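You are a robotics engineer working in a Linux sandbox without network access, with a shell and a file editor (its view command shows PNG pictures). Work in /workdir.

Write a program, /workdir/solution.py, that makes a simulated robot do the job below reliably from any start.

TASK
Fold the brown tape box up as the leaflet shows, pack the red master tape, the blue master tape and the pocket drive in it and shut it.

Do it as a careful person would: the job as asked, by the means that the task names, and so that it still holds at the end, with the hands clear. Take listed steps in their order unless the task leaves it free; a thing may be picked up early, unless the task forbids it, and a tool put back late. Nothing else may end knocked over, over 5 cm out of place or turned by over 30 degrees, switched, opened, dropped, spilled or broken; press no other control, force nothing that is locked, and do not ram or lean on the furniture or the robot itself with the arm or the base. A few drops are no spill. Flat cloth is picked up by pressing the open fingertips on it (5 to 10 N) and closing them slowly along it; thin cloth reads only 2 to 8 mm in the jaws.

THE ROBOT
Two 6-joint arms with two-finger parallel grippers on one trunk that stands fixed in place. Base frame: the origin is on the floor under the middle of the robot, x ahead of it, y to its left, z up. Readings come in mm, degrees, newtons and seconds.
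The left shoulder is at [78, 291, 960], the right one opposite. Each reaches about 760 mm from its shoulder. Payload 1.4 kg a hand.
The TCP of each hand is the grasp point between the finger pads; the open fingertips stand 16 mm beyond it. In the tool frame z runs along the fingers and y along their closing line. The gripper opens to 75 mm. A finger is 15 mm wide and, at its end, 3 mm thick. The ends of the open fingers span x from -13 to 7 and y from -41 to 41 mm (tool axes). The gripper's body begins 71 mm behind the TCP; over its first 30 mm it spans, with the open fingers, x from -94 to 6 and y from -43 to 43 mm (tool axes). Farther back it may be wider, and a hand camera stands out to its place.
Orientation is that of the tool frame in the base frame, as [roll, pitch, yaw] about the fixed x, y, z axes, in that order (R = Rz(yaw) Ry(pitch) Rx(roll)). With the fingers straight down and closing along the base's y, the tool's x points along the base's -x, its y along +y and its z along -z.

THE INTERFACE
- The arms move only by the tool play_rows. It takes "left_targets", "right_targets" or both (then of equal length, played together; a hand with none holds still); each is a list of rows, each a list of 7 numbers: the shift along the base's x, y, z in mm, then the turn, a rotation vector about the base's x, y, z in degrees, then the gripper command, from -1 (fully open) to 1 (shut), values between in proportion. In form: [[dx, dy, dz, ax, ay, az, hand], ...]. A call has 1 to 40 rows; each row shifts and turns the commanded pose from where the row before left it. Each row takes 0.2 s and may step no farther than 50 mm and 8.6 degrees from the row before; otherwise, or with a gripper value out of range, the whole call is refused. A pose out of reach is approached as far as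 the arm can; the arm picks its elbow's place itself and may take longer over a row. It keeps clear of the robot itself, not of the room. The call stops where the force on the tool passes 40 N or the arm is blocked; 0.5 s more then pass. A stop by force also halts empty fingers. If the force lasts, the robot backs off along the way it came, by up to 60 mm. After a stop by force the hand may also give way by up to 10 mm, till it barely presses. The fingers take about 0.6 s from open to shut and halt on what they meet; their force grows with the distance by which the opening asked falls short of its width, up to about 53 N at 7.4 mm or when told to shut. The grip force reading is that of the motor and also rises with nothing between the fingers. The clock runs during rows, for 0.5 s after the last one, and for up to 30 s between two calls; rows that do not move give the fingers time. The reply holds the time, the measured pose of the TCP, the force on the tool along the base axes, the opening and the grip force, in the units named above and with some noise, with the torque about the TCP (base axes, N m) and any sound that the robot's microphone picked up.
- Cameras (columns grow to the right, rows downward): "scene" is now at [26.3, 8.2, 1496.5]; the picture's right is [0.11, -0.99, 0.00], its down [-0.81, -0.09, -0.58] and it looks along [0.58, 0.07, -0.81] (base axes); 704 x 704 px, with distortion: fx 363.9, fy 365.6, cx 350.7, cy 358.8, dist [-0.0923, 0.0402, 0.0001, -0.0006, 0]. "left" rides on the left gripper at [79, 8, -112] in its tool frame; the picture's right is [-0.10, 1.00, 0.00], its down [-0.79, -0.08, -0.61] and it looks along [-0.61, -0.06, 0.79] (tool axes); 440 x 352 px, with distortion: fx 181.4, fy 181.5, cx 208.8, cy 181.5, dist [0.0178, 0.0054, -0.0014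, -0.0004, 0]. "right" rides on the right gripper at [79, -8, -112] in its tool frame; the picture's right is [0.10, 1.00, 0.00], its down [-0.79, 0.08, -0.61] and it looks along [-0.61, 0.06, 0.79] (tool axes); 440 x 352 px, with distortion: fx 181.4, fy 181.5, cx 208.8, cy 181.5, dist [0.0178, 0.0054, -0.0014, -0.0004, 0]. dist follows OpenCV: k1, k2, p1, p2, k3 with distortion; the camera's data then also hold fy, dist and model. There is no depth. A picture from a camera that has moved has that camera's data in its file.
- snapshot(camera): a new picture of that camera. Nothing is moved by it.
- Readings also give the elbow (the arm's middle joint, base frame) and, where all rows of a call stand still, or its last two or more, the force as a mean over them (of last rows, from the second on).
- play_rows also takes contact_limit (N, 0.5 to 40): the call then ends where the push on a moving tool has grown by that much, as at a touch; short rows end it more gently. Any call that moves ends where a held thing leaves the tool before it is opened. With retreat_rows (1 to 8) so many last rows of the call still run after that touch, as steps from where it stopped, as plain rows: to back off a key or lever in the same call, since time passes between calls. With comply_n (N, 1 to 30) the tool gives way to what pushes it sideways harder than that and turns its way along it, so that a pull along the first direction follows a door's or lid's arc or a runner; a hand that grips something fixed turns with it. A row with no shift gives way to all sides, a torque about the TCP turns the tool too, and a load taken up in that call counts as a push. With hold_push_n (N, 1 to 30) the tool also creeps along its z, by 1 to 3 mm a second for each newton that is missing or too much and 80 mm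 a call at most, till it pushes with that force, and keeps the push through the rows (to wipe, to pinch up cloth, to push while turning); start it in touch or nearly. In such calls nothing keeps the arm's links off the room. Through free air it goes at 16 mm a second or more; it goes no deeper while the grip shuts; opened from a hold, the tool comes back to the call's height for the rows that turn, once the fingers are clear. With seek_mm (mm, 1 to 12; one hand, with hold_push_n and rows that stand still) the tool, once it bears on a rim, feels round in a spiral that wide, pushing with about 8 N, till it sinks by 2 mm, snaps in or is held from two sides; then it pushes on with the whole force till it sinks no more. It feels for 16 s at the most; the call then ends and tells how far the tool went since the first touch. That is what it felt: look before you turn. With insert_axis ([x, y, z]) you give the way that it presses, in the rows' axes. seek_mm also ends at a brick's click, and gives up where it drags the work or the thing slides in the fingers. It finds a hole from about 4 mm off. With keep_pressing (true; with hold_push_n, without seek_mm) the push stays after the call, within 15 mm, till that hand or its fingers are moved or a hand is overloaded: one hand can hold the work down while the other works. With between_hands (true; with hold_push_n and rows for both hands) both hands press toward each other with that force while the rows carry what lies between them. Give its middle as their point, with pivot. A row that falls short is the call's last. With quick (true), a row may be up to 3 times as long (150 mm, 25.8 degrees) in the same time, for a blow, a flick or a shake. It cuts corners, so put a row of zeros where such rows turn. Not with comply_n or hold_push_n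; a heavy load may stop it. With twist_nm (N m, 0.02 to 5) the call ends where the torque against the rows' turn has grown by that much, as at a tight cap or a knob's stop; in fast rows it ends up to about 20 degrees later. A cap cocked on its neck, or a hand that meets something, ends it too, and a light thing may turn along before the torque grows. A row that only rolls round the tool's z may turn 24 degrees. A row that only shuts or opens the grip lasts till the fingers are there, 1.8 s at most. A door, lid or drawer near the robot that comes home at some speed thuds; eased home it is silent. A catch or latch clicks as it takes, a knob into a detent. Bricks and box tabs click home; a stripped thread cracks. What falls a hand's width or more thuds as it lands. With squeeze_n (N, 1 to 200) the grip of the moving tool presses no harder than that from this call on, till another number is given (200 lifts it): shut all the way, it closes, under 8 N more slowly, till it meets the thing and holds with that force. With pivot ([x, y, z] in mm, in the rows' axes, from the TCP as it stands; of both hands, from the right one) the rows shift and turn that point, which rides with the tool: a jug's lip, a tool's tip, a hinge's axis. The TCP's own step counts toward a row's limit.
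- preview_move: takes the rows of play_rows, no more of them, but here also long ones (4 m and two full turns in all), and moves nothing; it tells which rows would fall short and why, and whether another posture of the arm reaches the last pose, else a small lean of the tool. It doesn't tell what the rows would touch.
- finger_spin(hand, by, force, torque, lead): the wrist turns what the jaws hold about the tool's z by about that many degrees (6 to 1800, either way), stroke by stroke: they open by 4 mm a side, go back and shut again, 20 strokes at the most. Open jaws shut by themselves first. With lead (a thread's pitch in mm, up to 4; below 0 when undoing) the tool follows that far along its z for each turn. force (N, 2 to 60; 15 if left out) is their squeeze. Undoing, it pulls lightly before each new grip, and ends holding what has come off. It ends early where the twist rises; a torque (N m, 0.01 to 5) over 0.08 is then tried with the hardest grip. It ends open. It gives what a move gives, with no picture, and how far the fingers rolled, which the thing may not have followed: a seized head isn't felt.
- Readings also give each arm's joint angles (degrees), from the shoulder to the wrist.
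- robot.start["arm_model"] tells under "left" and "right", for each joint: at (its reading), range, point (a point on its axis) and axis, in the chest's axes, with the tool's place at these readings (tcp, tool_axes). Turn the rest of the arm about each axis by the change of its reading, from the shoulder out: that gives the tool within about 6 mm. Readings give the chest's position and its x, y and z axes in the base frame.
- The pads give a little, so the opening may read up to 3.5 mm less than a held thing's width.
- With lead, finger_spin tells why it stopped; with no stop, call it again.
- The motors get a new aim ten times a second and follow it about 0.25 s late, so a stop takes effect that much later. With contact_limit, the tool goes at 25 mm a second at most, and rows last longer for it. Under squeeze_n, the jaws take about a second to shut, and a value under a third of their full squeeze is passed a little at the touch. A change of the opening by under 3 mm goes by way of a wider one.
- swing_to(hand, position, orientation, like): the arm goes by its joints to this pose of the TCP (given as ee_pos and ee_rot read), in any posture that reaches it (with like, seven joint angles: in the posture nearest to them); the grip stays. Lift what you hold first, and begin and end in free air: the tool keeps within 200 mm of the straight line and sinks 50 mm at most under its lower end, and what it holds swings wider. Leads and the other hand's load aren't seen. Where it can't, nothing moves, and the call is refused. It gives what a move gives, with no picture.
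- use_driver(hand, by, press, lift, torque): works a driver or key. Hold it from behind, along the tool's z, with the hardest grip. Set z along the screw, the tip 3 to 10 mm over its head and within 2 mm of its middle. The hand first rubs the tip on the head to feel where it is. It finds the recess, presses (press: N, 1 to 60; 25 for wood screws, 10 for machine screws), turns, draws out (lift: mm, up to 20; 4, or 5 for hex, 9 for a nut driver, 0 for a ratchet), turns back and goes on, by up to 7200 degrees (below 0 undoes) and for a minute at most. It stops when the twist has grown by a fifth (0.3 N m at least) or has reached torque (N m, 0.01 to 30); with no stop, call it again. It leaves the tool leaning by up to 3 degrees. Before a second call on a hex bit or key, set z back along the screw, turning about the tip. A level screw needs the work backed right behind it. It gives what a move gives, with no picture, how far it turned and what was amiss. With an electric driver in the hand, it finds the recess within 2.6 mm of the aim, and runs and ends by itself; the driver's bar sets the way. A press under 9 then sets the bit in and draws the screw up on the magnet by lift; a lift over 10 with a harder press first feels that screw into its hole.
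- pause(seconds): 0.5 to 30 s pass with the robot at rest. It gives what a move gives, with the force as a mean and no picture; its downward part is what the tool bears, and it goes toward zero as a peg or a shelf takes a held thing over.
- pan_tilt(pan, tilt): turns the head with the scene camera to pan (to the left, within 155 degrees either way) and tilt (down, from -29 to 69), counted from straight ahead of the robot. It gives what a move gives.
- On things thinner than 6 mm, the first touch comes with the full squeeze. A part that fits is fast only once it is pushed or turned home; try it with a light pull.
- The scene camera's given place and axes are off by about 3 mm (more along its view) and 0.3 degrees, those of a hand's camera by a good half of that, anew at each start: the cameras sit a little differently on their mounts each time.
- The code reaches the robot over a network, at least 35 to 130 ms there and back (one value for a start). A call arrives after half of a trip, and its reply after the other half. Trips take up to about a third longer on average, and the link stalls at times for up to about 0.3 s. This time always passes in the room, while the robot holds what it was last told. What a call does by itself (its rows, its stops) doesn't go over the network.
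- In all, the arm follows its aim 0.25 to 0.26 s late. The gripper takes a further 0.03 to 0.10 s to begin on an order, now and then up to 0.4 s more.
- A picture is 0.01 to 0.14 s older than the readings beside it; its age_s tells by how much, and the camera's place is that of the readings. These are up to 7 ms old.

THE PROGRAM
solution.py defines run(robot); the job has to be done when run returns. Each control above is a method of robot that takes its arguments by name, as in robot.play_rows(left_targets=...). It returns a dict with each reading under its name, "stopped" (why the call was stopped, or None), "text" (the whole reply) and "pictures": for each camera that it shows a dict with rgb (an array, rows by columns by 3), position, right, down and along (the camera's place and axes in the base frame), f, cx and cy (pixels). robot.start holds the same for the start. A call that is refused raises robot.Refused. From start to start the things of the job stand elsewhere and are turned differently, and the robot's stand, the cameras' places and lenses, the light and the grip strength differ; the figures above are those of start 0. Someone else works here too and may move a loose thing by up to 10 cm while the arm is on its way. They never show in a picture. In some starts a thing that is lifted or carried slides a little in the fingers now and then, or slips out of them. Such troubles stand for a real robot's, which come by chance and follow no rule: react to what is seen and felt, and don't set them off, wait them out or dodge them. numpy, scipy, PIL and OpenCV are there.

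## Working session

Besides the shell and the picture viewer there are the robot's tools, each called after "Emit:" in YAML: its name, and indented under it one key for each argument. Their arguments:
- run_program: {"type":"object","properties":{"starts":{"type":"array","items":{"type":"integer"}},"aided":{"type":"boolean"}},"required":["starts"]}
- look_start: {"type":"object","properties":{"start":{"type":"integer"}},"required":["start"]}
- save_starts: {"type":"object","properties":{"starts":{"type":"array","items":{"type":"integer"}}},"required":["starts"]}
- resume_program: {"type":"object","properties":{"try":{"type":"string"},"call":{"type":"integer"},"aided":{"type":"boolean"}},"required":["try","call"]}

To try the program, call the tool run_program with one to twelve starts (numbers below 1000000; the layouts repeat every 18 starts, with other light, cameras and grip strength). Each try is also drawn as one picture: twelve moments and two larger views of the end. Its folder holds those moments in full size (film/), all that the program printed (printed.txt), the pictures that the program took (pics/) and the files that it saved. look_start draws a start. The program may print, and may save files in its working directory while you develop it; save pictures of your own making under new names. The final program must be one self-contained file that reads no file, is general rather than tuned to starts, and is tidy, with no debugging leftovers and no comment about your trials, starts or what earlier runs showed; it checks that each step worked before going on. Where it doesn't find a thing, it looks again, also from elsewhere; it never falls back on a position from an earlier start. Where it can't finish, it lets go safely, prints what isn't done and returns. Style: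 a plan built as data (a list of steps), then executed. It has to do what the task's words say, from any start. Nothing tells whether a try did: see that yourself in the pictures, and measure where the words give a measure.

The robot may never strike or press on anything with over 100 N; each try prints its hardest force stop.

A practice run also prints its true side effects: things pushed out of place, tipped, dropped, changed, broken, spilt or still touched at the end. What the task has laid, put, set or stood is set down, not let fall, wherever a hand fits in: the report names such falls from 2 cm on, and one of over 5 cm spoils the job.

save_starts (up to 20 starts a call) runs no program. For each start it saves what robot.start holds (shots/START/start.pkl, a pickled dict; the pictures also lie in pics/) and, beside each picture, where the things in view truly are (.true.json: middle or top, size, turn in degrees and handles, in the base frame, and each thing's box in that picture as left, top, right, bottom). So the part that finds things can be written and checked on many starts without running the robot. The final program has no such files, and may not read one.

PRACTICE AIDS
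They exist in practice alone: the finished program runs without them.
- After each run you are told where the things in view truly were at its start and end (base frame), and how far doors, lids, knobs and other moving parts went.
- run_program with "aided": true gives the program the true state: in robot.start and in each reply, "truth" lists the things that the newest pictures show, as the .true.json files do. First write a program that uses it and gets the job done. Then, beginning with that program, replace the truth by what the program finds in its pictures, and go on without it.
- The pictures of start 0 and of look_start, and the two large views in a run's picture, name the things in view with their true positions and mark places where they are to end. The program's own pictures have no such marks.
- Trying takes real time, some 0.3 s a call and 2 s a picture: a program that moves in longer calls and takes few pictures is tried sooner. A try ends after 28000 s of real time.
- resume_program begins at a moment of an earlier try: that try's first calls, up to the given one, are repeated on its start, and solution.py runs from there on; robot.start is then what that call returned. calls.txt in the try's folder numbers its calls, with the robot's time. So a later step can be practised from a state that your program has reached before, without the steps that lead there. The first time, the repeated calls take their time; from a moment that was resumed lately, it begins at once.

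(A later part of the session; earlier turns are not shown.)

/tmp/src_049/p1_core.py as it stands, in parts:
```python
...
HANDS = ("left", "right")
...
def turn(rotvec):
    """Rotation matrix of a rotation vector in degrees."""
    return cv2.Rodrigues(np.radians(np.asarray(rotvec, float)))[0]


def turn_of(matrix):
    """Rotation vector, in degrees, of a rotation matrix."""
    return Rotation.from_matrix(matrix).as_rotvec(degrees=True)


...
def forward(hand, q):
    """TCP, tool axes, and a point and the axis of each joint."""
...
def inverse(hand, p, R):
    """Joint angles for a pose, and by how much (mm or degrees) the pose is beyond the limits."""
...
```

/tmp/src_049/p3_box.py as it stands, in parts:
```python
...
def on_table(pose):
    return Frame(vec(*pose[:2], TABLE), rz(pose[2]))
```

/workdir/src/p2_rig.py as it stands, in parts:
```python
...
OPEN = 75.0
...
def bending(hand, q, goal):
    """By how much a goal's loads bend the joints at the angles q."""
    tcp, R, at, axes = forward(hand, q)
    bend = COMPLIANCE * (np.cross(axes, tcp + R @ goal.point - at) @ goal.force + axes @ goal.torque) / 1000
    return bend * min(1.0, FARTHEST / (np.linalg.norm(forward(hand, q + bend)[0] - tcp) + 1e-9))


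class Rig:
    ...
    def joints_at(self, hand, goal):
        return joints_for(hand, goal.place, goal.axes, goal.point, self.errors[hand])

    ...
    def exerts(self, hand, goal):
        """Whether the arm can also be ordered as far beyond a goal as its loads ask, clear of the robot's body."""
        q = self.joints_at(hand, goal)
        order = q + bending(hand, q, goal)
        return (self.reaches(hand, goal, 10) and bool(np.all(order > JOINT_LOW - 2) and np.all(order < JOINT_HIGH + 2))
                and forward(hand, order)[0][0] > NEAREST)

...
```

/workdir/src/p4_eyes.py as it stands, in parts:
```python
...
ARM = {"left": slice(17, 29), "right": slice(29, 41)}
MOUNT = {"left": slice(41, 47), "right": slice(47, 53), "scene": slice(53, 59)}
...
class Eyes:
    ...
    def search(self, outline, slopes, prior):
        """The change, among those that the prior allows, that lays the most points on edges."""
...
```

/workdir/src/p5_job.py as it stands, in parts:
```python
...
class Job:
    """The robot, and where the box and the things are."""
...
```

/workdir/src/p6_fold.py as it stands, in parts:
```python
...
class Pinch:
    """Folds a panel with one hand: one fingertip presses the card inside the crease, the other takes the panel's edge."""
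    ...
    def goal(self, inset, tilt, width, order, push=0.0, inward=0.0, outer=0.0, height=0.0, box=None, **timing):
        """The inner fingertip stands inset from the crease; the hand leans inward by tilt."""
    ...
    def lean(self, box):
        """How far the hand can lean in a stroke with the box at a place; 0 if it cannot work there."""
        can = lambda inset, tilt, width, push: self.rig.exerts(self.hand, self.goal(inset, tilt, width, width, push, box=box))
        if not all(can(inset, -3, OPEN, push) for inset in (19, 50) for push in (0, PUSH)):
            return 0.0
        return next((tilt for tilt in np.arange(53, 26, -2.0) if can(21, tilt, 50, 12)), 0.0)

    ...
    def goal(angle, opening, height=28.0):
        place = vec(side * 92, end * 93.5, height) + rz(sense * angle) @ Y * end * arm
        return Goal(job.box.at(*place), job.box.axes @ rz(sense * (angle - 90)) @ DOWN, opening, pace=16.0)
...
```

Emit:
run_program:
  starts: [22,30,35,32]
  aided: true

```text
start 22: the program ran to its end; ended at 856 s after 580 calls; force stops 1, the hardest at 40 N; side effects: none; picture: runs/050_start22/film.png
truly, at the start (base frame, mm): brown tape box middle [394.0, 42.0, 752.0], turned 13.0 degrees; master tape middle [416.0, -272.0, 758.0], turned -10.0 degrees; brown tape box inside top [394.0, 43.0, 753.0], turned 13.0 degrees; master tape middle [473.0, -385.0, 758.0], turned -96.0 degrees; pocket drive middle [329.0, -387.0, 758.0], turned -90.0 degrees; brown tape box left side middle [280.0, 16.0, 752.0], turned to -0.0 degrees (shut 90.0, open 0.0); brown tape box left front ear middle [306.0, -103.0, 752.0], turned to -0.0 degrees (shut 90.0, open 0.0); brown tape box left back ear middle [253.0, 135.0, 752.0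], turned to -0.0 degrees (shut 90.0, open 0.0); brown tape box front wall middle [420.0, -78.0, 752.0], turned to -0.0 degrees (shut 90.0, open 0.0); brown tape box wall top middle [427.0, -106.0, 752.0], turned to -0.0 degrees (shut 90.0, open 0.0); brown tape box back wall middle [367.0, 161.0, 752.0], turned to -0.1 degrees (shut 90.0, open 0.0); brown tape box inner wall middle [433.0, -134.0, 752.0], turned to 0.0 degrees (shut 90.0, open 0.0); brown tape box right side middle [508.0, 67.0, 752.0], turned to -0.0 degrees (shut 90.0, open 0.0); brown tape box right front ear middle [535.0, -52.0, 752.0], turned to -0.0 degrees (shut 90.0, open 0.0); brown tape box left lid wing middle [237.0, 256.0, 752.0], turned to 0.0 degrees (shut 90.0, open 0.0); brown tape box right back ear middle [482.0, 186.0, 752.0], turned to -0.0 degrees (shut 90.0, open 0.0)
truly, at the end (base frame, mm): brown tape box middle [445.0, 6.0, 752.0], turned 12.0 degrees; master tape middle [416.0, -272.0, 758.0], turned -10.0 degrees; brown tape box inside top [445.0, 7.0, 753.0], turned 12.0 degrees; master tape middle [473.0, -385.0, 758.0], turned -96.0 degrees; pocket drive middle [329.0, -387.0, 758.0], turned -90.0 degrees; brown tape box left lid wing middle [290.0, 221.0, 753.0], turned to 4.5 degrees (shut 90.0, open 0.0); brown tape box lid middle [395.0, 240.0, 751.0], turned to 0.0 degrees (shut 90.0, open 0.0); brown tape box lid flap middle [372.0, 350.0, 752.0], turned to 0.6 degrees (shut 90.0, open 0.0); brown tape box left back ear middle [363.0, 88.0, 778.0], turned to 81.6 degrees (shut 90.0, open 0.0); brown tape box back wall middle [420.0, 125.0, 752.0], turned to -0.0 degrees (shut 90.0, open 0.0); brown tape box right lid wing middle [479.0, 261.0, 772.0], turned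 to 90.9 degrees (shut 90.0, open 0.0); brown tape box right back ear middle [488.0, 114.0, 778.0], turned to 82.2 degrees (shut 90.0, open 0.0); brown tape box left side middle [355.0, -14.0, 777.0], turned to 88.6 degrees (shut 90.0, open 0.0); brown tape box right side middle [535.0, 25.0, 777.0], turned to 88.6 degrees (shut 90.0, open 0.0); brown tape box inner wall middle [464.0, -82.0, 779.0], turned to 101.2 degrees (shut 90.0, open 0.0); brown tape box wall top middle [465.0, -86.0, 803.0], turned to 77.8 degrees (shut 90.0, open 0.0)
truly, parts that move: brown tape box left side turns from 90 (shut) to 0 (open) degrees: -0 at the start, -0 to 144.4 on the way, 88.6 at the end; brown tape box left front ear turns from 90 (shut) to 0 (open) degrees: -0 at the start, -17.8 to 145.2 on the way, 89.6 at the end; brown tape box left back ear turns from 90 (shut) to 0 (open) degrees: -0 at the start, -18.1 to 144.5 on the way, 81.6 at the end; brown tape box front wall turns from 90 (shut) to 0 (open) degrees: -0 at the start, -3.3 to 90.5 on the way, 89.6 at the end; brown tape box wall top turns from 90 (shut) to 0 (open) degrees: -0 at the start, -0.2 to 97.5 on the way, 77.8 at the end; brown tape box back wall turns from 90 (shut) to 0 (open) degrees: -0.1 at the start, -0.7 to 0.9 on the way, -0 at the end; brown tape box inner wall turns from 90 (shut) to 0 (open) degrees: 0 at the start, 0 to 109.4 on the way, 101.2 at the end; brown tape box right side turns from 90 (shut) to 0 (open) degrees: -0 at the start, -0 to 144.2 on the way, 88.6 at the end
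trouble: the near wing does not stay up
trouble: the near wing does not stay up
Not done: fold up the near wing; fold up the flap; pack the pocket drive; pack the red tape; pack the blue tape; shut the lid (the near wing does not stay up).

start 30: the program ran to its end; ended at 267 s after 155 calls; force stops 0; side effects: none; picture: runs/050_start30/film.png
truly, at the start (base frame, mm): brown tape box middle [363.0, 146.0, 751.0], turned -14.0 degrees; master tape middle [302.0, -277.0, 758.0], turned 100.0 degrees; brown tape box inside top [363.0, 148.0, 753.0], turned -14.0 degrees; master tape middle [303.0, -181.0, 758.0], turned 171.0 degrees; pocket drive middle [416.0, -202.0, 758.0], turned 146.0 degrees; brown tape box left front ear middle [220.0, 55.0, 751.0], turned to -0.0 degrees (shut 90.0, open 0.0); brown tape box front wall middle [334.0, 28.0, 751.0], turned to -0.0 degrees (shut 90.0, open 0.0); brown tape box wall top middle [327.0, 0.0, 751.0], turned to -0.0 degrees (shut 90.0, open 0.0); brown tape box inner wall middle [320.0, -28.0, 751.0], turned to 0.0 degrees (shut 90.0, open 0.0); brown tape box left side middle [249.0, 174.0, 751.0], turned to 0.0 degrees (shut 90.0, open 0.0); brown tape box right front ear middle [448.0, 0.0, 751.0], turned to -0.0 degrees (shut 90.0, open 0.0); brown tape box right side middle [477.0, 119.0, 751.0], turned to 0.0 degrees (shut 90.0, open 0.0); brown tape box left back ear middle [278.0, 292.0, 751.0], turned to 0.0 degrees (shut 90.0, open 0.0); brown tape box back wall middle [391.0, 265.0, 751.0], turned to -0.0 degrees (shut 90.0, open 0.0); brown tape box right back ear middle [505.0, 237.0, 751.0], turned to 0.0 degrees (shut 90.0, open 0.0); brown tape box left lid wing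 middle [316.0, 408.0, 751.0], turned to 0.0 degrees (shut 90.0, open 0.0)
truly, at the end (base frame, mm): brown tape box middle [369.0, 141.0, 751.0], turned -12.0 degrees; master tape middle [302.0, -277.0, 758.0], turned 100.0 degrees; brown tape box inside top [369.0, 142.0, 753.0], turned -12.0 degrees; master tape middle [303.0, -181.0, 758.0], turned 171.0 degrees; pocket drive middle [416.0, -202.0, 758.0], turned 146.0 degrees; brown tape box left lid wing middle [316.0, 401.0, 752.0], turned to 0.0 degrees (shut 90.0, open 0.0); brown tape box left back ear middle [280.0, 285.0, 752.0], turned to 0.2 degrees (shut 90.0, open 0.0); brown tape box lid middle [420.0, 375.0, 752.0], turned to -0.0 degrees (shut 90.0, open 0.0); brown tape box lid flap middle [443.0, 484.0, 752.0], turned to 0.0 degrees (shut 90.0, open 0.0); brown tape box back wall middle [395.0, 260.0, 752.0], turned to 0.0 degrees (shut 90.0, open 0.0); brown tape box left side middle [254.0, 166.0, 752.0], turned to 0.1 degrees (shut 90.0, open 0.0); brown tape box right lid wing middle [525.0, 355.0, 752.0], turned to 0.0 degrees (shut 90.0, open 0.0); brown tape box right back ear middle [509.0, 235.0, 752.0], turned to 0.0 degrees (shut 90.0, open 0.0)
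truly, parts that move: brown tape box left front ear turns from 90 (shut) to 0 (open) degrees: -0 at the start, -0 to -0 on the way, 0 at the end; brown tape box front wall turns from 90 (shut) to 0 (open) degrees: -0 at the start, -0 to 0.2 on the way, 0.1 at the end; brown tape box wall top turns from 90 (shut) to 0 (open) degrees: -0 at the start, -0 to -0 on the way, -0 at the end; brown tape box inner wall turns from 90 (shut) to 0 (open) degrees: 0 at the start, 0 to 0 on the way, -0 at the end; brown tape box left side turns from 90 (shut) to 0 (open) degrees: 0 at the start, 0 to 0.1 on the way, 0.1 at the end; brown tape box right front ear turns from 90 (shut) to 0 (open) degrees: -0 at the start, -0 to -0 on the way, -0 at the end; brown tape box right side turns from 90 (shut) to 0 (open) degrees: 0 at the start, 0 to 0.2 on the way, 0.1 at the end; brown tape box left back ear turns from 90 (shut) to 0 (open) degrees: 0 at the start, 0 to 0.2 on the way, 0.2 at the end
trouble: the box would not slide into place
trouble: the box would not slide into place
Not done: fold up the far side; fold up the near side; fold in the ears; roll and lock the front wall; fold up the far wing; fold up the near wing; fold up the flap; pack the pocket drive; pack the red tape; pack the blue tape; shut the lid (the box would not slide into place).

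start 35: the program ran to its end; ended at 385 s after 200 calls; force stops 0; side effects: tape box on the floor; picture: runs/050_start35/film.png
truly, at the start (base frame, mm): brown tape box middle [497.0, 71.0, 751.0], turned 4.0 degrees; master tape middle [485.0, -302.0, 758.0], turned -7.0 degrees; brown tape box inside top [496.0, 73.0, 753.0], turned 4.0 degrees; master tape middle [592.0, -222.0, 758.0], turned 120.0 degrees; pocket drive middle [731.0, -131.0, 758.0], turned 126.0 degrees; brown tape box left side middle [380.0, 63.0, 751.0], turned to 0.0 degrees (shut 90.0, open 0.0); brown tape box left back ear middle [372.0, 185.0, 751.0], turned to 0.0 degrees (shut 90.0, open 0.0); brown tape box left front ear middle [388.0, -59.0, 751.0], turned to -0.0 degrees (shut 90.0, open 0.0); brown tape box back wall middle [488.0, 193.0, 751.0], turned to -0.0 degrees (shut 90.0, open 0.0); brown tape box left lid wing middle [373.0, 306.0, 751.0], turned to 0.0 degrees (shut 90.0, open 0.0); brown tape box front wall middle [505.0, -51.0, 751.0], turned to -0.0 degrees (shut 90.0, open 0.0); brown tape box wall top middle [507.0, -79.0, 751.0], turned to -0.0 degrees (shut 90.0, open 0.0); brown tape box lid middle [480.0, 310.0, 751.0], turned to 0.0 degrees (shut 90.0, open 0.0); brown tape box inner wall middle [509.0, -108.0, 751.0], turned to 0.0 degrees (shut 90.0, open 0.0); brown tape box right side middle [613.0, 79.0, 751.0], turned to 0.0 degrees (shut 90.0, open 0.0); brown tape box right back ear middle [605.0, 201.0, 751.0], turned to 0.0 degrees (shut 90.0, open 0.0)
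truly, at the end (base frame, mm): brown tape box middle [602.0, 284.0, 2.0], turned 115.0 degrees; master tape middle [410.0, -358.0, 758.0], turned -75.0 degrees; brown tape box inside top [600.0, 283.0, 3.0], turned 115.0 degrees; master tape middle [489.0, -393.0, 758.0], turned 120.0 degrees; pocket drive middle [526.0, -207.0, 758.0], turned 126.0 degrees
truly, parts that move: brown tape box left side turns from 90 (shut) to 0 (open) degrees: 0 at the start, 0 to 0.3 on the way, 0.3 at the end; brown tape box left back ear turns from 90 (shut) to 0 (open) degrees: 0 at the start, 0 to 0.2 on the way, 0.1 at the end; brown tape box left front ear turns from 90 (shut) to 0 (open) degrees: -0 at the start, -0.2 to 0.3 on the way, 0.2 at the end; brown tape box back wall turns from 90 (shut) to 0 (open) degrees: -0 at the start, -2.3 to 0.1 on the way, -1.3 at the end; brown tape box left lid wing turns from 90 (shut) to 0 (open) degrees: 0 at the start, 0 to 0 on the way, 0 at the end; brown tape box front wall turns from 90 (shut) to 0 (open) degrees: -0 at the start, -0 to 0.4 on the way, 0.1 at the end; brown tape box wall top turns from 90 (shut) to 0 (open) degrees: -0 at the start, -0 to -0 on the way, 0 at the end; brown tape box lid turns from 90 (shut) to 0 (open) degrees: 0 at the start, -1.2 to 0 on the way, -1.2 at the end
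trouble: the box is not where it was
trouble: the box is not to be seen
Not done: fold up the far side; fold up the near side; fold in the ears; roll and lock the front wall; fold up the far wing; fold up the near wing; fold up the flap; pack the pocket drive; pack the red tape; pack the blue tape; shut the lid (the box is not to be seen).

start 32: the program ran to its end; ended at 909 s after 629 calls; force stops 1, the hardest at 40 N; side effects: none; picture: runs/050_start32/film.png
truly, at the start (base frame, mm): brown tape box middle [331.0, 69.0, 751.0], turned 7.0 degrees; master tape middle [359.0, -167.0, 760.0], turned -66.0 degrees; brown tape box inside top [331.0, 70.0, 753.0], turned 7.0 degrees; master tape middle [283.0, -289.0, 758.0], turned 136.0 degrees; pocket drive middle [508.0, -250.0, 760.0], turned 91.0 degrees; brown tape box left side middle [215.0, 54.0, 751.0], turned to -0.0 degrees (shut 90.0, open 0.0); brown tape box front wall middle [347.0, -53.0, 751.0], turned to -0.0 degrees (shut 90.0, open 0.0); brown tape box left front ear middle [231.0, -68.0, 751.0], turned to -0.0 degrees (shut 90.0, open 0.0); brown tape box back wall middle [316.0, 190.0, 751.0], turned to 0.0 degrees (shut 90.0, open 0.0); brown tape box left back ear middle [200.0, 175.0, 751.0], turned to 0.0 degrees (shut 90.0, open 0.0); brown tape box wall top middle [350.0, -81.0, 751.0], turned to -0.0 degrees (shut 90.0, open 0.0); brown tape box inner wall middle [354.0, -110.0, 751.0], turned to 0.0 degrees (shut 90.0, open 0.0); brown tape box right side middle [448.0, 83.0, 751.0], turned to -0.0 degrees (shut 90.0, open 0.0); brown tape box right front ear middle [463.0, -38.0, 751.0], turned to -0.0 degrees (shut 90.0, open 0.0); brown tape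 box right back ear middle [432.0, 204.0, 751.0], turned to 0.0 degrees (shut 90.0, open 0.0); brown tape box lid middle [302.0, 306.0, 751.0], turned to 0.0 degrees (shut 90.0, open 0.0)
truly, at the end (base frame, mm): brown tape box middle [443.0, 7.0, 752.0], turned 12.0 degrees; master tape middle [405.0, -344.0, 758.0], turned -4.0 degrees; brown tape box inside top [443.0, 9.0, 753.0], turned 12.0 degrees; master tape middle [283.0, -289.0, 758.0], turned 136.0 degrees; pocket drive middle [508.0, -250.0, 760.0], turned 91.0 degrees; brown tape box left lid wing middle [290.0, 224.0, 752.0], turned to 0.2 degrees (shut 90.0, open 0.0); brown tape box lid middle [395.0, 242.0, 751.0], turned to 0.1 degrees (shut 90.0, open 0.0); brown tape box lid flap middle [373.0, 352.0, 752.0], turned to 0.3 degrees (shut 90.0, open 0.0); brown tape box left back ear middle [363.0, 90.0, 776.0], turned to 82.2 degrees (shut 90.0, open 0.0); brown tape box back wall middle [419.0, 127.0, 752.0], turned to -0.1 degrees (shut 90.0, open 0.0); brown tape box right lid wing middle [479.0, 262.0, 772.0], turned to 93.1 degrees (shut 90.0, open 0.0); brown tape box right back ear middle [486.0, 115.0, 778.0], turned to 82.5 degrees (shut 90.0, open 0.0); brown tape box left side middle [354.0, -11.0, 777.0], turned to 91.3 degrees (shut 90.0, open 0.0); brown tape box right side middle [534.0, 26.0, 777.0], turned to 88.8 degrees (shut 90.0, open 0.0); brown tape box inner wall middle [461.0, -81.0, 778.0], turned to 98.4 degrees (shut 90.0, open 0.0); brown tape box wall top middle [462.0, -84.0, 803.0], turned to 80.7 degrees (shut 90.0, open 0.0)
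truly, parts that move: brown tape box left side turns from 90 (shut) to 0 (open) degrees: -0 at the start, -0 to 144.1 on the way, 91.3 at the end; brown tape box front wall turns from 90 (shut) to 0 (open) degrees: -0 at the start, -0 to 90.6 on the way, 89.5 at the end; brown tape box left front ear turns from 90 (shut) to 0 (open) degrees: -0 at the start, -17.2 to 145.3 on the way, 89.6 at the end; brown tape box back wall turns from 90 (shut) to 0 (open) degrees: 0 at the start, -1.7 to 1.4 on the way, -0.1 at the end; brown tape box left back ear turns from 90 (shut) to 0 (open) degrees: 0 at the start, -17.5 to 145.9 on the way, 82.2 at the end; brown tape box wall top turns from 90 (shut) to 0 (open) degrees: -0 at the start, -0.2 to 96.9 on the way, 80.7 at the end; brown tape box inner wall turns from 90 (shut) to 0 (open) degrees: 0 at the start, 0 to 110.6 on the way, 98.4 at the end; brown tape box right side turns from 90 (shut) to 0 (open) degrees: -0 at the start, -0 to 145.4 on the way, 88.8 at the end
trouble: the near wing does not stay up
trouble: the near wing does not stay up
Not done: fold up the near wing; fold up the flap; pack the pocket drive; pack the red tape; pack the blue tape; shut the lid (the near wing does not stay up).
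```

```bash
cd /workdir; for s in 22 32; do echo "--- $s"; awk '/roll and lock/,/fold up the far wing/' runs/050_start$s/log.txt | cut -c1-170 | tail -n +2; done; for s in 30 35; do echo "--- $s";  cut -c1-170 runs/050_start$s/log.txt | head -44; done
```

```text
--- 22
#198 lifted l want [-64 -96  58] is [-62 -94  59] F [-2  2  0] w2 box(396,124,21)6/9 nFE=90 
#199 under r want [ -10 -188   12] is [  -8 -191   11] F [ 2 -1 -1] w0 box(388,130,22)9/10 nS=83 nFE=87 FW=1 
#203 look l    0.53 0.85 s7 n106 d[ 5.8 -2.6  0.7] 
#205 square l want [-35  45   1] is [-39  49   2] F [-3 -1 22] w58 box(388,134,0)9/0 nS=91 nFE=83 FW=5 WT=3 IW=2 
#206 up r want [-10 -97  93] is [ -9 -89 100] F [-2 -2  2] w62 nFE=90 FW=84 WT=8 IW=7 fS=82 fFE=89 
#207 f[0. 0.] r want [-10 -80  94] is [ -9 -70  97] F [-2 -2  2] w62 FW=90 WT=14 IW=12 fFE=91 
#208 f[-1. -1.] r want [-10 -67  85] is [-10 -65  85] F [-3 -2  4] w62 WT=27 
#209 f[0. 0.] r want [-10 -60  72] is [-11 -59  70] F [1 0 5] w62 WT=52 fFE=96 
#210 f[-0.  0.] r want [-10 -57  61] is [-10 -56  60] F [1 0 6] w60 WT=70 IW=14 fS=85 
#211 f[-0. -0.] r want [-10 -58  50] is [-10 -56  55] F [-1  0  7] w54 WT=72 IW=22 
#212 f[-0. -1.] r want [-10 -58  50] is [-10 -57  51] F [0 0 7] w54 IW=30 fS=87 
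#213 f[0. 0.] r want [-10 -99  40] is [-15 -94  25] F [-1  0  3] w44 FW=88 WT=95 IW=35 fS=90 fFE=90 
#214 f[0. 2.] r want [-10 -99  40] is [-15 -93  26] F [-2  0  2] w44  
#215 f[0. 4.] r want [-10 -99  40] is [-14 -91  29] F [4 3 1] w44 IW=31 
#216 f[0. 5.] r want [-10 -99  36] is [-15 -90  28] F [-2 -1  2] w35 WT=97 IW=37 
#217 f[0. 6.] r want [-10 -99  28] is [-15 -90  27] F [-4 -3  4] w25 IW=50 
#218 f[0. 6.] r want [-10 -99  20] is [-15 -87  26] F [-2 -2  2] w20 IW=61 
#219 shut r want [-10 -99  18] is [-14 -85  27] F [-3 -3  3] w14 WT=79 IW=89 
#220 sq28 r want [-10 -99  18] is [-14 -85  27] F [-3 -2  3] w14  
#221 sq20 r want [-10 -99  18] is [-14 -85  27] F [-2 -1  3] w14 IW=90 
#222 sq14 r want [-10 -99  18] is [-14 -85  27] F [ 0 -2  2] w14  
#223 sq10 r want [-10 -99  18] is [-14 -85  27] F [-2 -2  3] w14 WT=78 
#224 sq8 r want [-10 -99  18] is [-14 -85  27] F [-2 -1  3] w14  
#225 again r want [-10 -99  18] is [-14 -85  27] F [-2 -4  3] w12 FW=89 WT=74 IW=98 
#226 push16 r want [-10 -99  10] is [-15 -87  21] F [-2  1 18] w13  
#227 push24 r want [-10 -99  10] is [-16 -86   3] F [ 0  3 20] w15 IW=100 
#228 again r want [-10 -99  18] is [-13 -89   9] F [ 7  4 -3] w9 WT=71 IW=109 
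#229 lean-6 r want [-10 -99  14] is [-14 -88   7] F [-1  0  6] w9 WT=74 IW=106 
#230 lean-12 r want [-10 -99  14] is [ -9 -82  10] F [-2 -6  9] w11 box(388,135,0)9/0  
#231 lean6 r want [-10 -99  14] is [-14 -91   6] F [1 7 5] w11 box(388,134,0)9/0  
#232 again r want [-10 -99  18] is [-15 -89   8] F [-5 -2 -4] w9 box(389,133,0)8/0 WT=78 IW=103 
#234 off r want [-10 -94  88] is [-10 -92  90] F [3 2 0] w26  
#239 ===== fold up the far wing t=472 box(389,133,0)9/0 
--- 32
#182 lifted l want [-64 -95  58] is [-63 -96  58] F [-2  2 -1] w2 box(395,125,20)7/9 nFE=90 
#183 under r want [ -10 -188   12] is [  -8 -190   10] F [ 1 -1 -2] w0 box(385,132,21)10/10 FW=2 nFE=87 
#189 square l want [-35  45   1] is [-44  48   1] F [-2 -1 22] w59 box(384,135,0)11/0 nS=91 FW=6 nFE=82 WT=3 IW=3 
#190 up r want [-10 -97  93] is [-10 -90 101] F [-1 -2  1] w62 box(384,136,0)11/0 FW=90 nFE=90 WT=8 IW=6 fS=83 fFE=91 
#191 f[0. 0.] r want [-10 -80  94] is [-11 -73  94] F [-3 -5  1] w61 WT=24 IW=13 
#192 f[-0. -0.] r want [-10 -67  85] is [-11 -63  82] F [-3 -3  3] w62 WT=44 fFE=94 
#193 f[0. 0.] r want [-10 -60  72] is [-10 -58  65] F [-2 -1  5] w62 WT=66 fFE=98 
#194 f[-0.  1.] r want [-10 -57  61] is [-10 -58  57] F [-1  0  5] w60 WT=69 IW=25 fS=86 
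#195 f[-0.  1.] r want [-10 -58  50] is [-10 -59  49] F [-2 -1  4] w54 FW=89 WT=75 IW=33 fS=88 fFE=94 
#196 f[0. 0.] r want [-10 -99  40] is [ -11 -102   31] F [-1 -2  5] w42 WT=77 IW=49 fFE=91 
#197   (left the tool)
#198 f[0. 1.] r want [-10 -99  36] is [ -12 -102   16] F [-3 -1  5] w35 box(385,136,0)11/0 WT=96 fS=90 
#199 f[0. 3.] r want [-10 -99  36] is [ -13 -102   16] F [-2 -1  1] w36 IW=50 
#200 f[0. 6.] r want [-10 -99  36] is [ -12 -101   17] F [4 2 1] w35  
#201 f[0. 8.] r want [-10 -99  28] is [ -13 -101   17] F [-5 -4  1] w28 IW=58 
#202 f[0. 8.] r want [-10 -99  28] is [ -12 -101   17] F [ 0 -2  0] w28  
#203 f[0. 8.] r want [-10 -99  28] is [ -12 -101   17] F [ 1 -1  1] w28  
#204 f[0. 8.] r want [-10 -99  20] is [-12 -98  18] F [ 1 -4  0] w23 WT=92 IW=68 
#205 shut r want [-10 -99  18] is [ -12 -100   19] F [-2 -3  1] w8 WT=70 IW=111 fS=88 
#206 sq28 r want [-10 -99  18] is [ -12 -100   19] F [-1 -3  0] w8  
#207 sq20 r want [-10 -99  18] is [-11 -99  19] F [-2 -2  1] w8  
#208 sq14 r want [-10 -99  18] is [-11 -99  19] F [-1 -3  1] w8  
#209 sq10 r want [-10 -99  18] is [-11 -99  19] F [-1 -2  0] w8  
#210 sq8 r want [-10 -99  18] is [-11 -99  19] F [-1 -3 -1] w8  
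#211 again r want [-10 -99  18] is [ -12 -100   19] F [-1 -3  0] w8  
#212 lean-6 r want [-10 -99  14] is [ -11 -101   18] F [-3 -4 10] w10 FW=90 WT=74 IW=106 
#213 lean-12 r want [-10 -99  14] is [  -9 -100   18] F [ 1 -6  9] w11 WT=77 IW=103 
#214 lean6 r want [-10 -99  14] is [ -11 -102   15] F [ 3  4 10] w10  
#215 again r want [-10 -99  18] is [-12 -99  17] F [-6 -6 -1] w8 WT=80 IW=100 ['heard: click, click']
#216 push16 r want [-10 -99  10] is [ -12 -102   14] F [ 1  1 18] w9  
#217 push24 r want [-10 -99  10] is [ -12 -102    3] F [ 1  1 22] w9 WT=82 IW=98 
#218 again r want [-10 -99  18] is [-11 -99  10] F [ 8  1 -1] w8  
#220 off r want [-10 -95  88] is [-10 -96  88] F [-1  0 -2] w26  
#225 ===== fold up the far wing t=442 
--- 30
#0 ===== find the box and the things t=0 box(363,146,0)-14/0 
#3 desk 210.0
#16 ===== put the things aside t=25 
#16 ===== fold up the far side t=25 
#21 pressed l want [377 186   1] is [376 185   5] F [ 0  1 14] w70  
#22 slid l want [383 178   1] is [384 177   5] F [-2  4 14] w70 box(365,144,0)-13/0  
#27   moved 
#32 pressed l want [379 183   1] is [377 182   5] F [ 0  1 14] w70  
#33 slid l want [383 178   1] is [384 179   5] F [-2  2 13] w70 box(366,143,0)-13/0  
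#38   moved 
#41 look l    0.76 0.60 s0 n77 d[ 3.8 -0.6 -0.2] 
#43 pressed l want [379 181   1] is [377 181   5] F [-1  1 15] w70  
#44 slid l want [383 178   1] is [383 178   5] F [ 0  1 14] w70 box(367,142,0)-13/0  
#49   moved 
#52 look l    0.78 0.58 s0 n79 d[ 3.3 -0.4 -0.1] 
#54 pressed l want [379 181   1] is [379 180   5] F [ 0  0 17] w70  
#55 slid l want [383 178   1] is [388 179   6] F [ 0  2 15] w70  
#60   moved 
#63 look l    0.78 0.57 s0 n82 d[ 3.6 -0.5  0.1] 
#65 pressed l want [379 180   1] is [378 179   5] F [-2  2 15] w70  
#66 slid l want [383 178   1] is [388 179   5] F [ 0  1 15] w70 box(368,142,0)-13/0  
#71   moved 
#74 look l    0.78 0.58 s0 n82 d[ 2.7 -1.1  0.2] 
#76 pressed l want [380 180   1] is [379 178   5] F [ 0  0 16] w70  
#77 slid l want [383 178   1] is [390 179   6] F [-1  3 13] w70 box(368,142,0)-12/0  
#82   moved 
#82 TROUBLE the box would not slide into place 
#90 look l    0.77 0.58 s0 n82 d[ 2.7 -1.2 -0.7] 
#92 pressed l want [379 180   1] is [378 178   5] F [-2  1 14] w70  
#93 slid l want [383 178   1] is [389 180   5] F [-1  2 13] w70 box(368,141,0)-12/0  
#98   moved 
#101 look l    0.76 0.59 s0 n79 d[ 2.6 -0.6 -0.6] 
#103 pressed l want [379 179   1] is [379 179   5] F [ 1  1 17] w70  
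#104 slid l want [383 178   1] is [391 180   5] F [-1  2 12] w70  
#109   moved 
#112 look l    0.76 0.57 s0 n75 d[ 2.5 -0.4 -0.5] 
#114 pressed l want [379 180   1] is [379 178   5] F [-1  0 15] w70  
#115 slid l want [383 178   1] is [392 180   6] F [ 0  2 14] w70  
#120   moved 
#123 look l    0.78 0.57 s0 n80 d[ 2.5 -0.8 -0.4] 
#125 pressed l want [379 179   1] is [378 178   5] F [-1  1 14] w70  
#126 slid l want [383 178   1] is [390 180   5] F [-2  3 13] w70 box(369,141,0)-12/0  
#131   moved 
#134 look l    0.77 0.56 s0 n79 d[ 1.5 -1.1 -0.4] 
--- 35
#0 ===== find the box and the things t=0 box(497,71,0)4/0 
#3 desk 350.0
#16 ===== put the things aside t=24 
#19 item r blue tape 0.63 [ 591. -220.  120.] [-1.   2.4  0. ]
#21 pressed r want [ 591 -220   16] is [ 590 -217   18] F [0 0 8] w0  
#22 slid r want [ 485 -389   16] is [ 486 -390   18] F [2 0 6] w0  
#27 item s blue tape 0.48 [ 490. -396.  111.] [ 1.5 -2.7 -9. ]
#30 item r pocket drive 0.41 [ 729. -129.  121.] [-2.5  1.6 -5. ]
#32 pressed r want [ 729 -129   16] is [ 727 -127   17] F [2 0 6] w0  
#33 slid r want [ 541 -200   16] is [ 530 -199    2] F [2 2 2] w0  
#41 item r pocket drive 0.45 [ 729. -130.  121.] [-3.2  0.6 -5. ]
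#43 pressed r want [ 729 -130   16] is [ 726 -127   16] F [0 1 6] w0  
#44 slid r want [ 541 -200   16] is [ 530 -200    1] F [3 0 2] w0  
#49 item s blue tape 0.47 [ 495. -395.  111.] [ 6.5 -1.5 -9. ]
#52 item r pocket drive 0.37 [ 731. -130.  118.] [-0.6  1.  -8. ]
#54 pressed r want [ 731 -130   16] is [ 731 -127   16] F [2 1 6] w0  
#55 slid r want [ 544 -199   16] is [ 534 -199    2] F [3 1 2] w0  
#60 item s pocket drive 0.46 [ 712. -140.  132.] [-2.7  1.2  6. ]
#60 item s blue tape 0.47 [ 496. -394.  111.] [ 6.8 -1.1 -9. ]
#63 item r pocket drive 0.44 [ 713. -142.  123.] [-1.8 -1.1 -3. ]
#65 pressed r want [ 713 -142   16] is [ 711 -139   16] F [1 1 6] w0  
#66 slid r want [ 524 -208   16] is [ 523 -208   17] F [3 2 4] w0 box(496,72,1)4/0  
#71 item s blue tape 0.47 [ 493. -396.  115.] [ 4.3 -3.  -5. ]
#71 ===== fold up the far side t=154 
#76 pressed l want [490 112   1] is [488 111  -2] F [ 1  1 11] w71 box(496,72,0)4/0  
#77 slid l want [398 178   1] is [394 182   0] F [ 5 -2 11] w71 box(436,116,0)5/0  
#82   moved 
#87 pressed l want [428 157   1] is [427 155  -1] F [ 0  0 12] w70  
#88 slid l want [398 178   1] is [396 178   1] F [ 4 -2  9] w70 box(420,130,0)5/0  
#93   moved box(419,131,0)6/0 
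#101   lift from 0 tilt 53: w 67>9 box(424,132,0)6/0 
#110   lift from 1 tilt 53: w 69>9 box(427,132,0)6/0 
#119   lift from 2 tilt 53: w 65>10 box(430,133,0)6/0 
#128   lift from 1 tilt 53: w 66>8 box(430,132,0)6/0 fS=2
#137   lift from 3 tilt 53: w 65>11 box(431,132,0)6/0 fS=10
#147   lift from 11 tilt 53: w 58>44 box(417,133,0)6/0 fS=63
#157   lift from 32 tilt 53: w 53>12 box(418,133,0)6/0 fS=134
#168   stopped stopped in row 39 (left hand): the arm was blocked box(359,139,1)-2/0 fS=82
#171 look s FAILED far side 82 0.41 0.17 s0 n114 d[54.5 -5.   8. ] fS:75/82
#183   stopped stopped in row 39 (left hand): the arm was blocked box(339,101,-20)47/63 fS=67
#186 look s FAILED far side 66 0.21 0.19 s0 n117 d[ 23.6  40.2 -41.5] fS:82/66
#188 look l FAILED far side 66 0.57 0.22 s1 n114 d[ 0.6 -6.6 -5.7] 
#188 look l  far side 66 0.66 0.69 s11 n140 d[-18.1 -17.2 -16.9] fS:81/66
#191 look s FAILED far side 66 0.16 0.18 s0 n89 d[-288.1 -202.2  -91.9] 
```

```bash
cd /workdir; for s in 22; do awk '/fold up the far wing/,0' runs/050_start$s/log.txt | cut -c1-150 | head -40; done; cat > dev/blk.py <<'E'
import pickle,numpy as np,glob,re,sys
exec(open('src/p1_core.py').read())
np.set_printoptions(suppress=True,precision=1,linewidth=200)
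def Rm(e): return Rotation.from_euler('xyz',e,degrees=True).as_matrix()
def walk(L):
    P={h:[np.array(L[0][2][h+'_ee_pos']),Rm(L[0][2][h+'_ee_rot'])] for h in HANDS}
    for i,(n,k,o) in enumerate(L):
        why=o.get('stopped');hist={}
        if n=='play_rows':
            m=re.search(r'row (\d+)',str(why));
            for h in HANDS:
                hist[h]=[]
                for r in (k.get(h+'_targets') or [])[:int(m[1]) if m else 99]:
                    P[h]=[P[h][0]+r[:3],turn(r[3:6])@P[h][1]];hist[h].append(P[h])
            yield i,k,o,P,hist
        if n=='swing_to': P[k['hand']]=[np.array(k['position']),Rm(k['orientation'])]
        if why:
            P={h:[np.array(o[h+'_ee_pos']),Rm(o[h+'_ee_rot'])] for h in HANDS}
if __name__=='__main__':
  for f in sorted(glob.glob('runs/04[4-9]*/log.pkl')+glob.glob('runs/05*/log.pkl')):
    L=pickle.load(open(f,'rb'));mx=(0,)
    for i,k,o,P,hist in walk(L):
        for h in HANDS:
            if not hist[h]: continue
            d=P[h][0]-o[h+'_ee_pos'];a=np.linalg.norm(turn_of(P[h][1]@Rm(o[h+'_ee_rot']).T))
            q=inverse(h,*P[h])[0];qm=np.array(o[h+'_joint angles'])[[0,1,3,4,5,6]]
            if o['stopped'] and 'blocked' in o['stopped'] and h in o['stopped']: print(f[5:16],i,o['stopped'][11:18],len(hist[h]),'ord',P[h][0],'d',d,'%.0f a%.0f'%(np.linalg.norm(d),a),'dq',q-qm,'F',o[h+'_contact_force'])
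            elif not o['stopped']: mx=max(mx,(round(np.linalg.norm(d)),round(a),i,(q-qm).round().tolist()))
    print('   ',f[5:16],'max ok',mx)
E
python3 dev/blk.py
```

```text
#239 ===== fold up the far wing t=472 box(389,133,0)9/0 
#247   lift from 0 tilt 53: w 65>14 box(389,133,1)9/0 IW=101
#256   lift from 0 tilt 53: w 66>14 box(390,134,1)8/0 fW=11
#265   lift from 10 tilt 53: w 65>17 box(384,129,1)11/0 fW=16
#282   stopped stopped in row 15 (left hand): the force on the to box(381,127,1)12/0 nS=90 fW=23
#287 look l  far wing 22 0.94 0.44 s0 n125 d[2.5 3.2 0.7] 
#291   lift from 22 tilt 53: w 62>36 box(370,121,1)14/0 fW=77
#306   lift from 39 tilt 47: w 48>16 box(369,120,1)14/0 fW=131
#314   over from 74 w 19/19 box(370,120,1)14/0 fW=156
#320 ===== fold up the near wing t=619 fW=91
#329   moved box(448,6,1)12/0 
#332 look s  near wing 0 0.89 0.59 s0 n271 d[4.2 3.5 0.3] 
#337   lift from 0 tilt 49: w 66>13 box(445,6,1)12/0 nW=4
#341 look s  near wing 5 0.88 0.60 s2 n284 d[5.1 3.5 0.7] 
#346 look s  near wing 5 0.87 0.57 s0 n279 d[4.8 3.4 0.6] 
#351 look s  near wing 5 0.87 0.59 s0 n288 d[4.9 3.5 0.7] 
#356 look s  near wing 4 0.87 0.59 s0 n285 d[4.9 3.7 0.7] 
#361 look s  near wing 4 0.88 0.59 s0 n285 d[5.  3.8 0.7] 
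#366 look s  near wing 4 0.88 0.60 s0 n287 d[4.9 3.8 0.7] 
#371 look s  near wing 5 0.88 0.59 s0 n286 d[4.8 3.7 0.7] 
#376 look s  near wing 4 0.88 0.60 s0 n285 d[4.9 3.8 0.7] 
#381 look s  near wing 4 0.88 0.60 s0 n286 d[4.9 3.7 0.7] 
#386 look s  near wing 4 0.88 0.60 s0 n286 d[4.9 3.8 0.7] 
#391 look s  near wing 4 0.88 0.59 s0 n282 d[4.8 3.9 0.7] 
#396 look s  near wing 4 0.88 0.59 s0 n284 d[4.8 3.8 0.7] 
#401 look s  near wing 5 0.88 0.60 s0 n287 d[4.8 3.8 0.7] 
#406 look s  near wing 4 0.88 0.59 s0 n284 d[4.8 3.9 0.7] 
#411 look s  near wing 4 0.88 0.59 s0 n286 d[4.8 3.8 0.7] 
#416 look s  near wing 4 0.89 0.59 s0 n287 d[4.7 3.8 0.6] 
#421 look s  near wing 4 0.88 0.58 s0 n280 d[4.7 3.7 0.6] 
#426 look s  near wing 4 0.89 0.59 s0 n285 d[4.7 3.8 0.6] 
#431 look s  near wing 4 0.89 0.59 s0 n280 d[4.6 3.8 0.6] 
#436 look s  near wing 4 0.89 0.59 s0 n290 d[4.7 3.7 0.6] 
#441 look s  near wing 4 0.89 0.60 s0 n290 d[4.7 3.8 0.7] 
#446 look s  near wing 4 0.89 0.60 s0 n290 d[4.7 3.9 0.7] IW:110/101
#451 look s  near wing 4 0.89 0.59 s0 n291 d[4.7 3.9 0.7] 
#453 TROUBLE the near wing does not stay up 
#461 look s  near wing 4 0.89 0.60 s0 n293 d[5.5 3.2 0.7] 
#466 look s  near wing 5 0.89 0.59 s0 n289 d[5.5 3.1 0.6] 
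#471 look s  near wing 4 0.89 0.59 s0 n287 d[5.4 3.1 0.6] 
    044_start12 max ok (115, 23, 99, [0.0, 4.0, 4.0, 15.0, -6.0, 3.0])
    044_start14 max ok (1085, 173, 190, [-123.0, -18.0, -55.0, 22.0, 48.0, 49.0])
    044_start16 max ok (113, 24, 203, [1.0, 4.0, 3.0, 15.0, -12.0, 5.0])
    045_start12 max ok (55, 7, 39, [-0.0, 6.0, 3.0, -3.0, -5.0, -1.0])
046_start12 73 row 23  23 ord [342.9 175.1 714.6] d [-94.8  41.6 -69.2] 124 a24 dq [ 0.4  4.3  3.9 15.2 -6.   3.4] F [-0.5, -0.4, 0.4]
046_start12 162 row 4 ( 4 ord [220.8 233.3 733.2] d [-112.7   56.   -47.6] 135 a7 dq [  5.   -0.5  24.1 -17.   -1.6   5.6] F [-0.2, 0.6, 1.5]
046_start12 173 row 6 ( 6 ord [225.4 227.7 761.6] d [-93.3  42.3 -17. ] 104 a2 dq [  5.8 -12.5  22.4  -8.6  -0.2   6.1] F [-1.8, 0.7, 3.0]
    046_start12 max ok (125, 4, 161, [5.0, 6.0, 23.0, -25.0, -1.0, 5.0])
    046_start14 max ok (110, 20, 85, [1.0, 5.0, 4.0, 9.0, -11.0, 4.0])
    046_start4/ max ok (109, 21, 182, [0.0, 5.0, 4.0, 9.0, -10.0, 3.0])
047_start22 25 row 8 ( 8 ord [381.8 107.1 772.1] d [-113.8   -3.6   -4.5] 114 a27 dq [ 2.7  2.4  2.6 18.9 -7.8  4.2] F [0.4, 0.3, 0.7]
    047_start22 max ok (107, 20, 41, [1.0, 6.0, 5.0, 9.0, 6.0, -2.0])
    047_start4/ max ok (116, 31, 141, [39.0, -13.0, 21.0, -18.0, 0.0, 9.0])
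    047_start40 max ok (104, 19, 50, [0.0, 7.0, 4.0, 7.0, 9.0, -2.0])
    048_start22 max ok (71, 7, 222, [0.0, 6.0, 3.0, -2.0, -1.0, 0.0])
    048_start4/ max ok (86, 1, 128, [0.0, 18.0, 9.0, -27.0, 1.0, 0.0])
    048_start40 max ok (87, 17, 113, [-0.0, 4.0, 3.0, 10.0, -3.0, 2.0])
049_start12 248 row 26  26 ord [340.9 378.3 708.1] d [-82.6 -14.  -77.3] 114 a24 dq [ 0.2  3.1  2.6 17.7 -1.1  3.3] F [-0.4, 1.0, 0.4]
    049_start12 max ok (116, 23, 65, [0.0, 5.0, 4.0, 14.0, -7.0, 3.0])
    049_start17 max ok (107, 20, 61, [0.0, 5.0, 4.0, 11.0, -7.0, 2.0])
    049_start4/ max ok (108, 19, 61, [0.0, 6.0, 4.0, 6.0, -12.0, 3.0])
    050_start22 max ok (110, 21, 77, [1.0, 6.0, 4.0, 8.0, -13.0, 4.0])
    050_start30 max ok (29, 5, 22, [0.0, 3.0, 1.0, -8.0, -1.0, 3.0])
    050_start32 max ok (105, 21, 73, [1.0, 5.0, 4.0, 8.0, -14.0, 4.0])
050_start35 165 row 39  39 ord [368.4 167.8 708.2] d [-101.1   29.   -77.8] 131 a25 dq [  0.9   5.    4.6  14.  -10.2   3.9] F [0.9, 0.6, 2.0]
050_start35 180 row 39  39 ord [303.7 179.9 713.7] d [-103.9   42.2  -73.4] 134 a27 dq [  0.8   5.1   4.1  16.6 -11.    4.6] F [0.7, 0.1, 2.5]
    050_start35 max ok (88, 16, 147, [0.0, 4.0, 3.0, 8.0, -4.0, 1.0])
```

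```bash
cd /workdir; cat > dev/full.py <<'E'
import pickle,glob,sys,types
for f in sorted(glob.glob('/workdir/src/p[0-9]*.py')): exec(compile(open(f).read(),f,'exec'))
np.set_printoptions(suppress=True,precision=1,linewidth=220)
def views(r,s): return sum([pickle.load(open(f,'rb')) for f in sorted(glob.glob('/workdir/runs/%03d_start%d/views*.pkl'%(r,s)))],[])
def mkjob(state=None,edge=250):
    st=pickle.load(open('/workdir/shots/0/start.pkl','rb'));j=Job(types.SimpleNamespace(start=st));j.desk_edge=edge
    if state is not None: j.eyes.state[:]=state
    return j
E
python3 - <<'E'
exec(open('dev/full.py').read())
for s in (22,32):
    V=views(50,s);st=V[-1]['state'];j=mkjob(st);print(st[:3],st[ARM['left']],st[ARM['right']],st[MOUNT['scene']])
    p=Pinch(j,'near wing')
    for inset in (19,50):
        for push in (0,20):
            g=p.goal(inset,-3,OPEN,OPEN,push);q=j.rig.joints_at('left',g);o=q+bending('left',q,g);print(inset,push,q,o,forward('left',o)[0],j.rig.exerts('left',g))
    for yaw in (0,6,12,18,24): print(yaw,[p.lean(on_table((x,5,yaw))) for x in range(400,520,15)])
E
```

```text
[451.   10.   12.7] [-0.4 -0.8 -0.6  2.8  0.8  1.9  0.   0.3  0.6 17.5 -4.1 -1.9] [-0.5  0.2  0.2  3.6  1.4  1.9  0.   0.3  0.6 22.9  3.4  6.7] [-0.  -0.6  4.2  0.2  0.2 -0.1]
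19 0 [ 26.4  16.7 142.8  15.6  91.1 -53.2] [ 26.4  16.7 142.8  15.6  91.1 -53.2] [284.8 231.3 763.4] True
19 20 [ 26.4  16.7 142.8  15.6  91.1 -53.2] [ 26.4  20.2 145.2  18.5  84.2 -52.6] [236.  232.5 745.1] False
50 0 [ 22.2  20.6 136.7  17.6  90.9 -57.4] [ 22.2  20.6 136.7  17.6  90.9 -57.4] [316.  238.4 763.5] True
50 20 [ 22.2  20.6 136.7  17.6  90.9 -57.4] [ 22.2  24.5 139.3  21.1  84.1 -56.8] [262.3 238.5 741.4] True
0 [0.0, np.float64(45.0), np.float64(43.0), np.float64(41.0), np.float64(39.0), np.float64(37.0), np.float64(35.0), np.float64(33.0)]
6 [0.0, 0.0, 0.0, np.float64(45.0), np.float64(43.0), np.float64(41.0), np.float64(39.0), np.float64(35.0)]
12 [0.0, 0.0, 0.0, 0.0, np.float64(47.0), np.float64(45.0), np.float64(43.0), np.float64(39.0)]
18 [0.0, 0.0, 0.0, 0.0, 0.0, np.float64(49.0), np.float64(47.0), np.float64(45.0)]
24 [0.0, 0.0, 0.0, 0.0, 0.0, 0.0, np.float64(53.0), np.float64(49.0)]
[450.1   5.3  12.1] [-0.2 -0.9  0.6  2.9  1.   2.3  0.   0.3  0.6 25.8 -8.1  0.6] [-0.4 -0.  -0.8  2.4  0.7  0.7  0.   0.2  0.5 15.8 -1.7  1.5] [ 0.4  1.2  4.1  0.6  0.1 -0. ]
19 0 [ 26.9  16.3 143.2  14.2  90.9 -53.6] [ 26.9  16.3 143.2  14.2  90.9 -53.6] [287.8 227.3 763.6] True
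19 20 [ 26.9  16.3 143.2  14.2  90.9 -53.6] [ 26.9  19.9 145.7  17.8  84.1 -52.9] [235.4 231.  744.8] False
50 0 [ 22.6  20.2 137.2  16.2  90.7 -57.9] [ 22.6  20.2 137.2  16.2  90.7 -57.9] [319.4 235.  764. ] True
50 20 [ 22.6  20.2 137.2  16.2  90.7 -57.9] [ 22.6  24.2 139.9  20.4  84.  -57.2] [261.8 237.2 741.3] True
0 [0.0, np.float64(47.0), np.float64(45.0), np.float64(43.0), np.float64(41.0), np.float64(39.0), np.float64(35.0), np.float64(33.0)]
6 [0.0, 0.0, 0.0, np.float64(47.0), np.float64(45.0), np.float64(41.0), np.float64(39.0), np.float64(37.0)]
12 [0.0, 0.0, 0.0, 0.0, np.float64(49.0), np.float64(47.0), np.float64(43.0), np.float64(41.0)]
18 [0.0, 0.0, 0.0, 0.0, 0.0, np.float64(51.0), np.float64(49.0), np.float64(47.0)]
24 [0.0, 0.0, 0.0, 0.0, 0.0, 0.0, np.float64(53.0), np.float64(51.0)]
```

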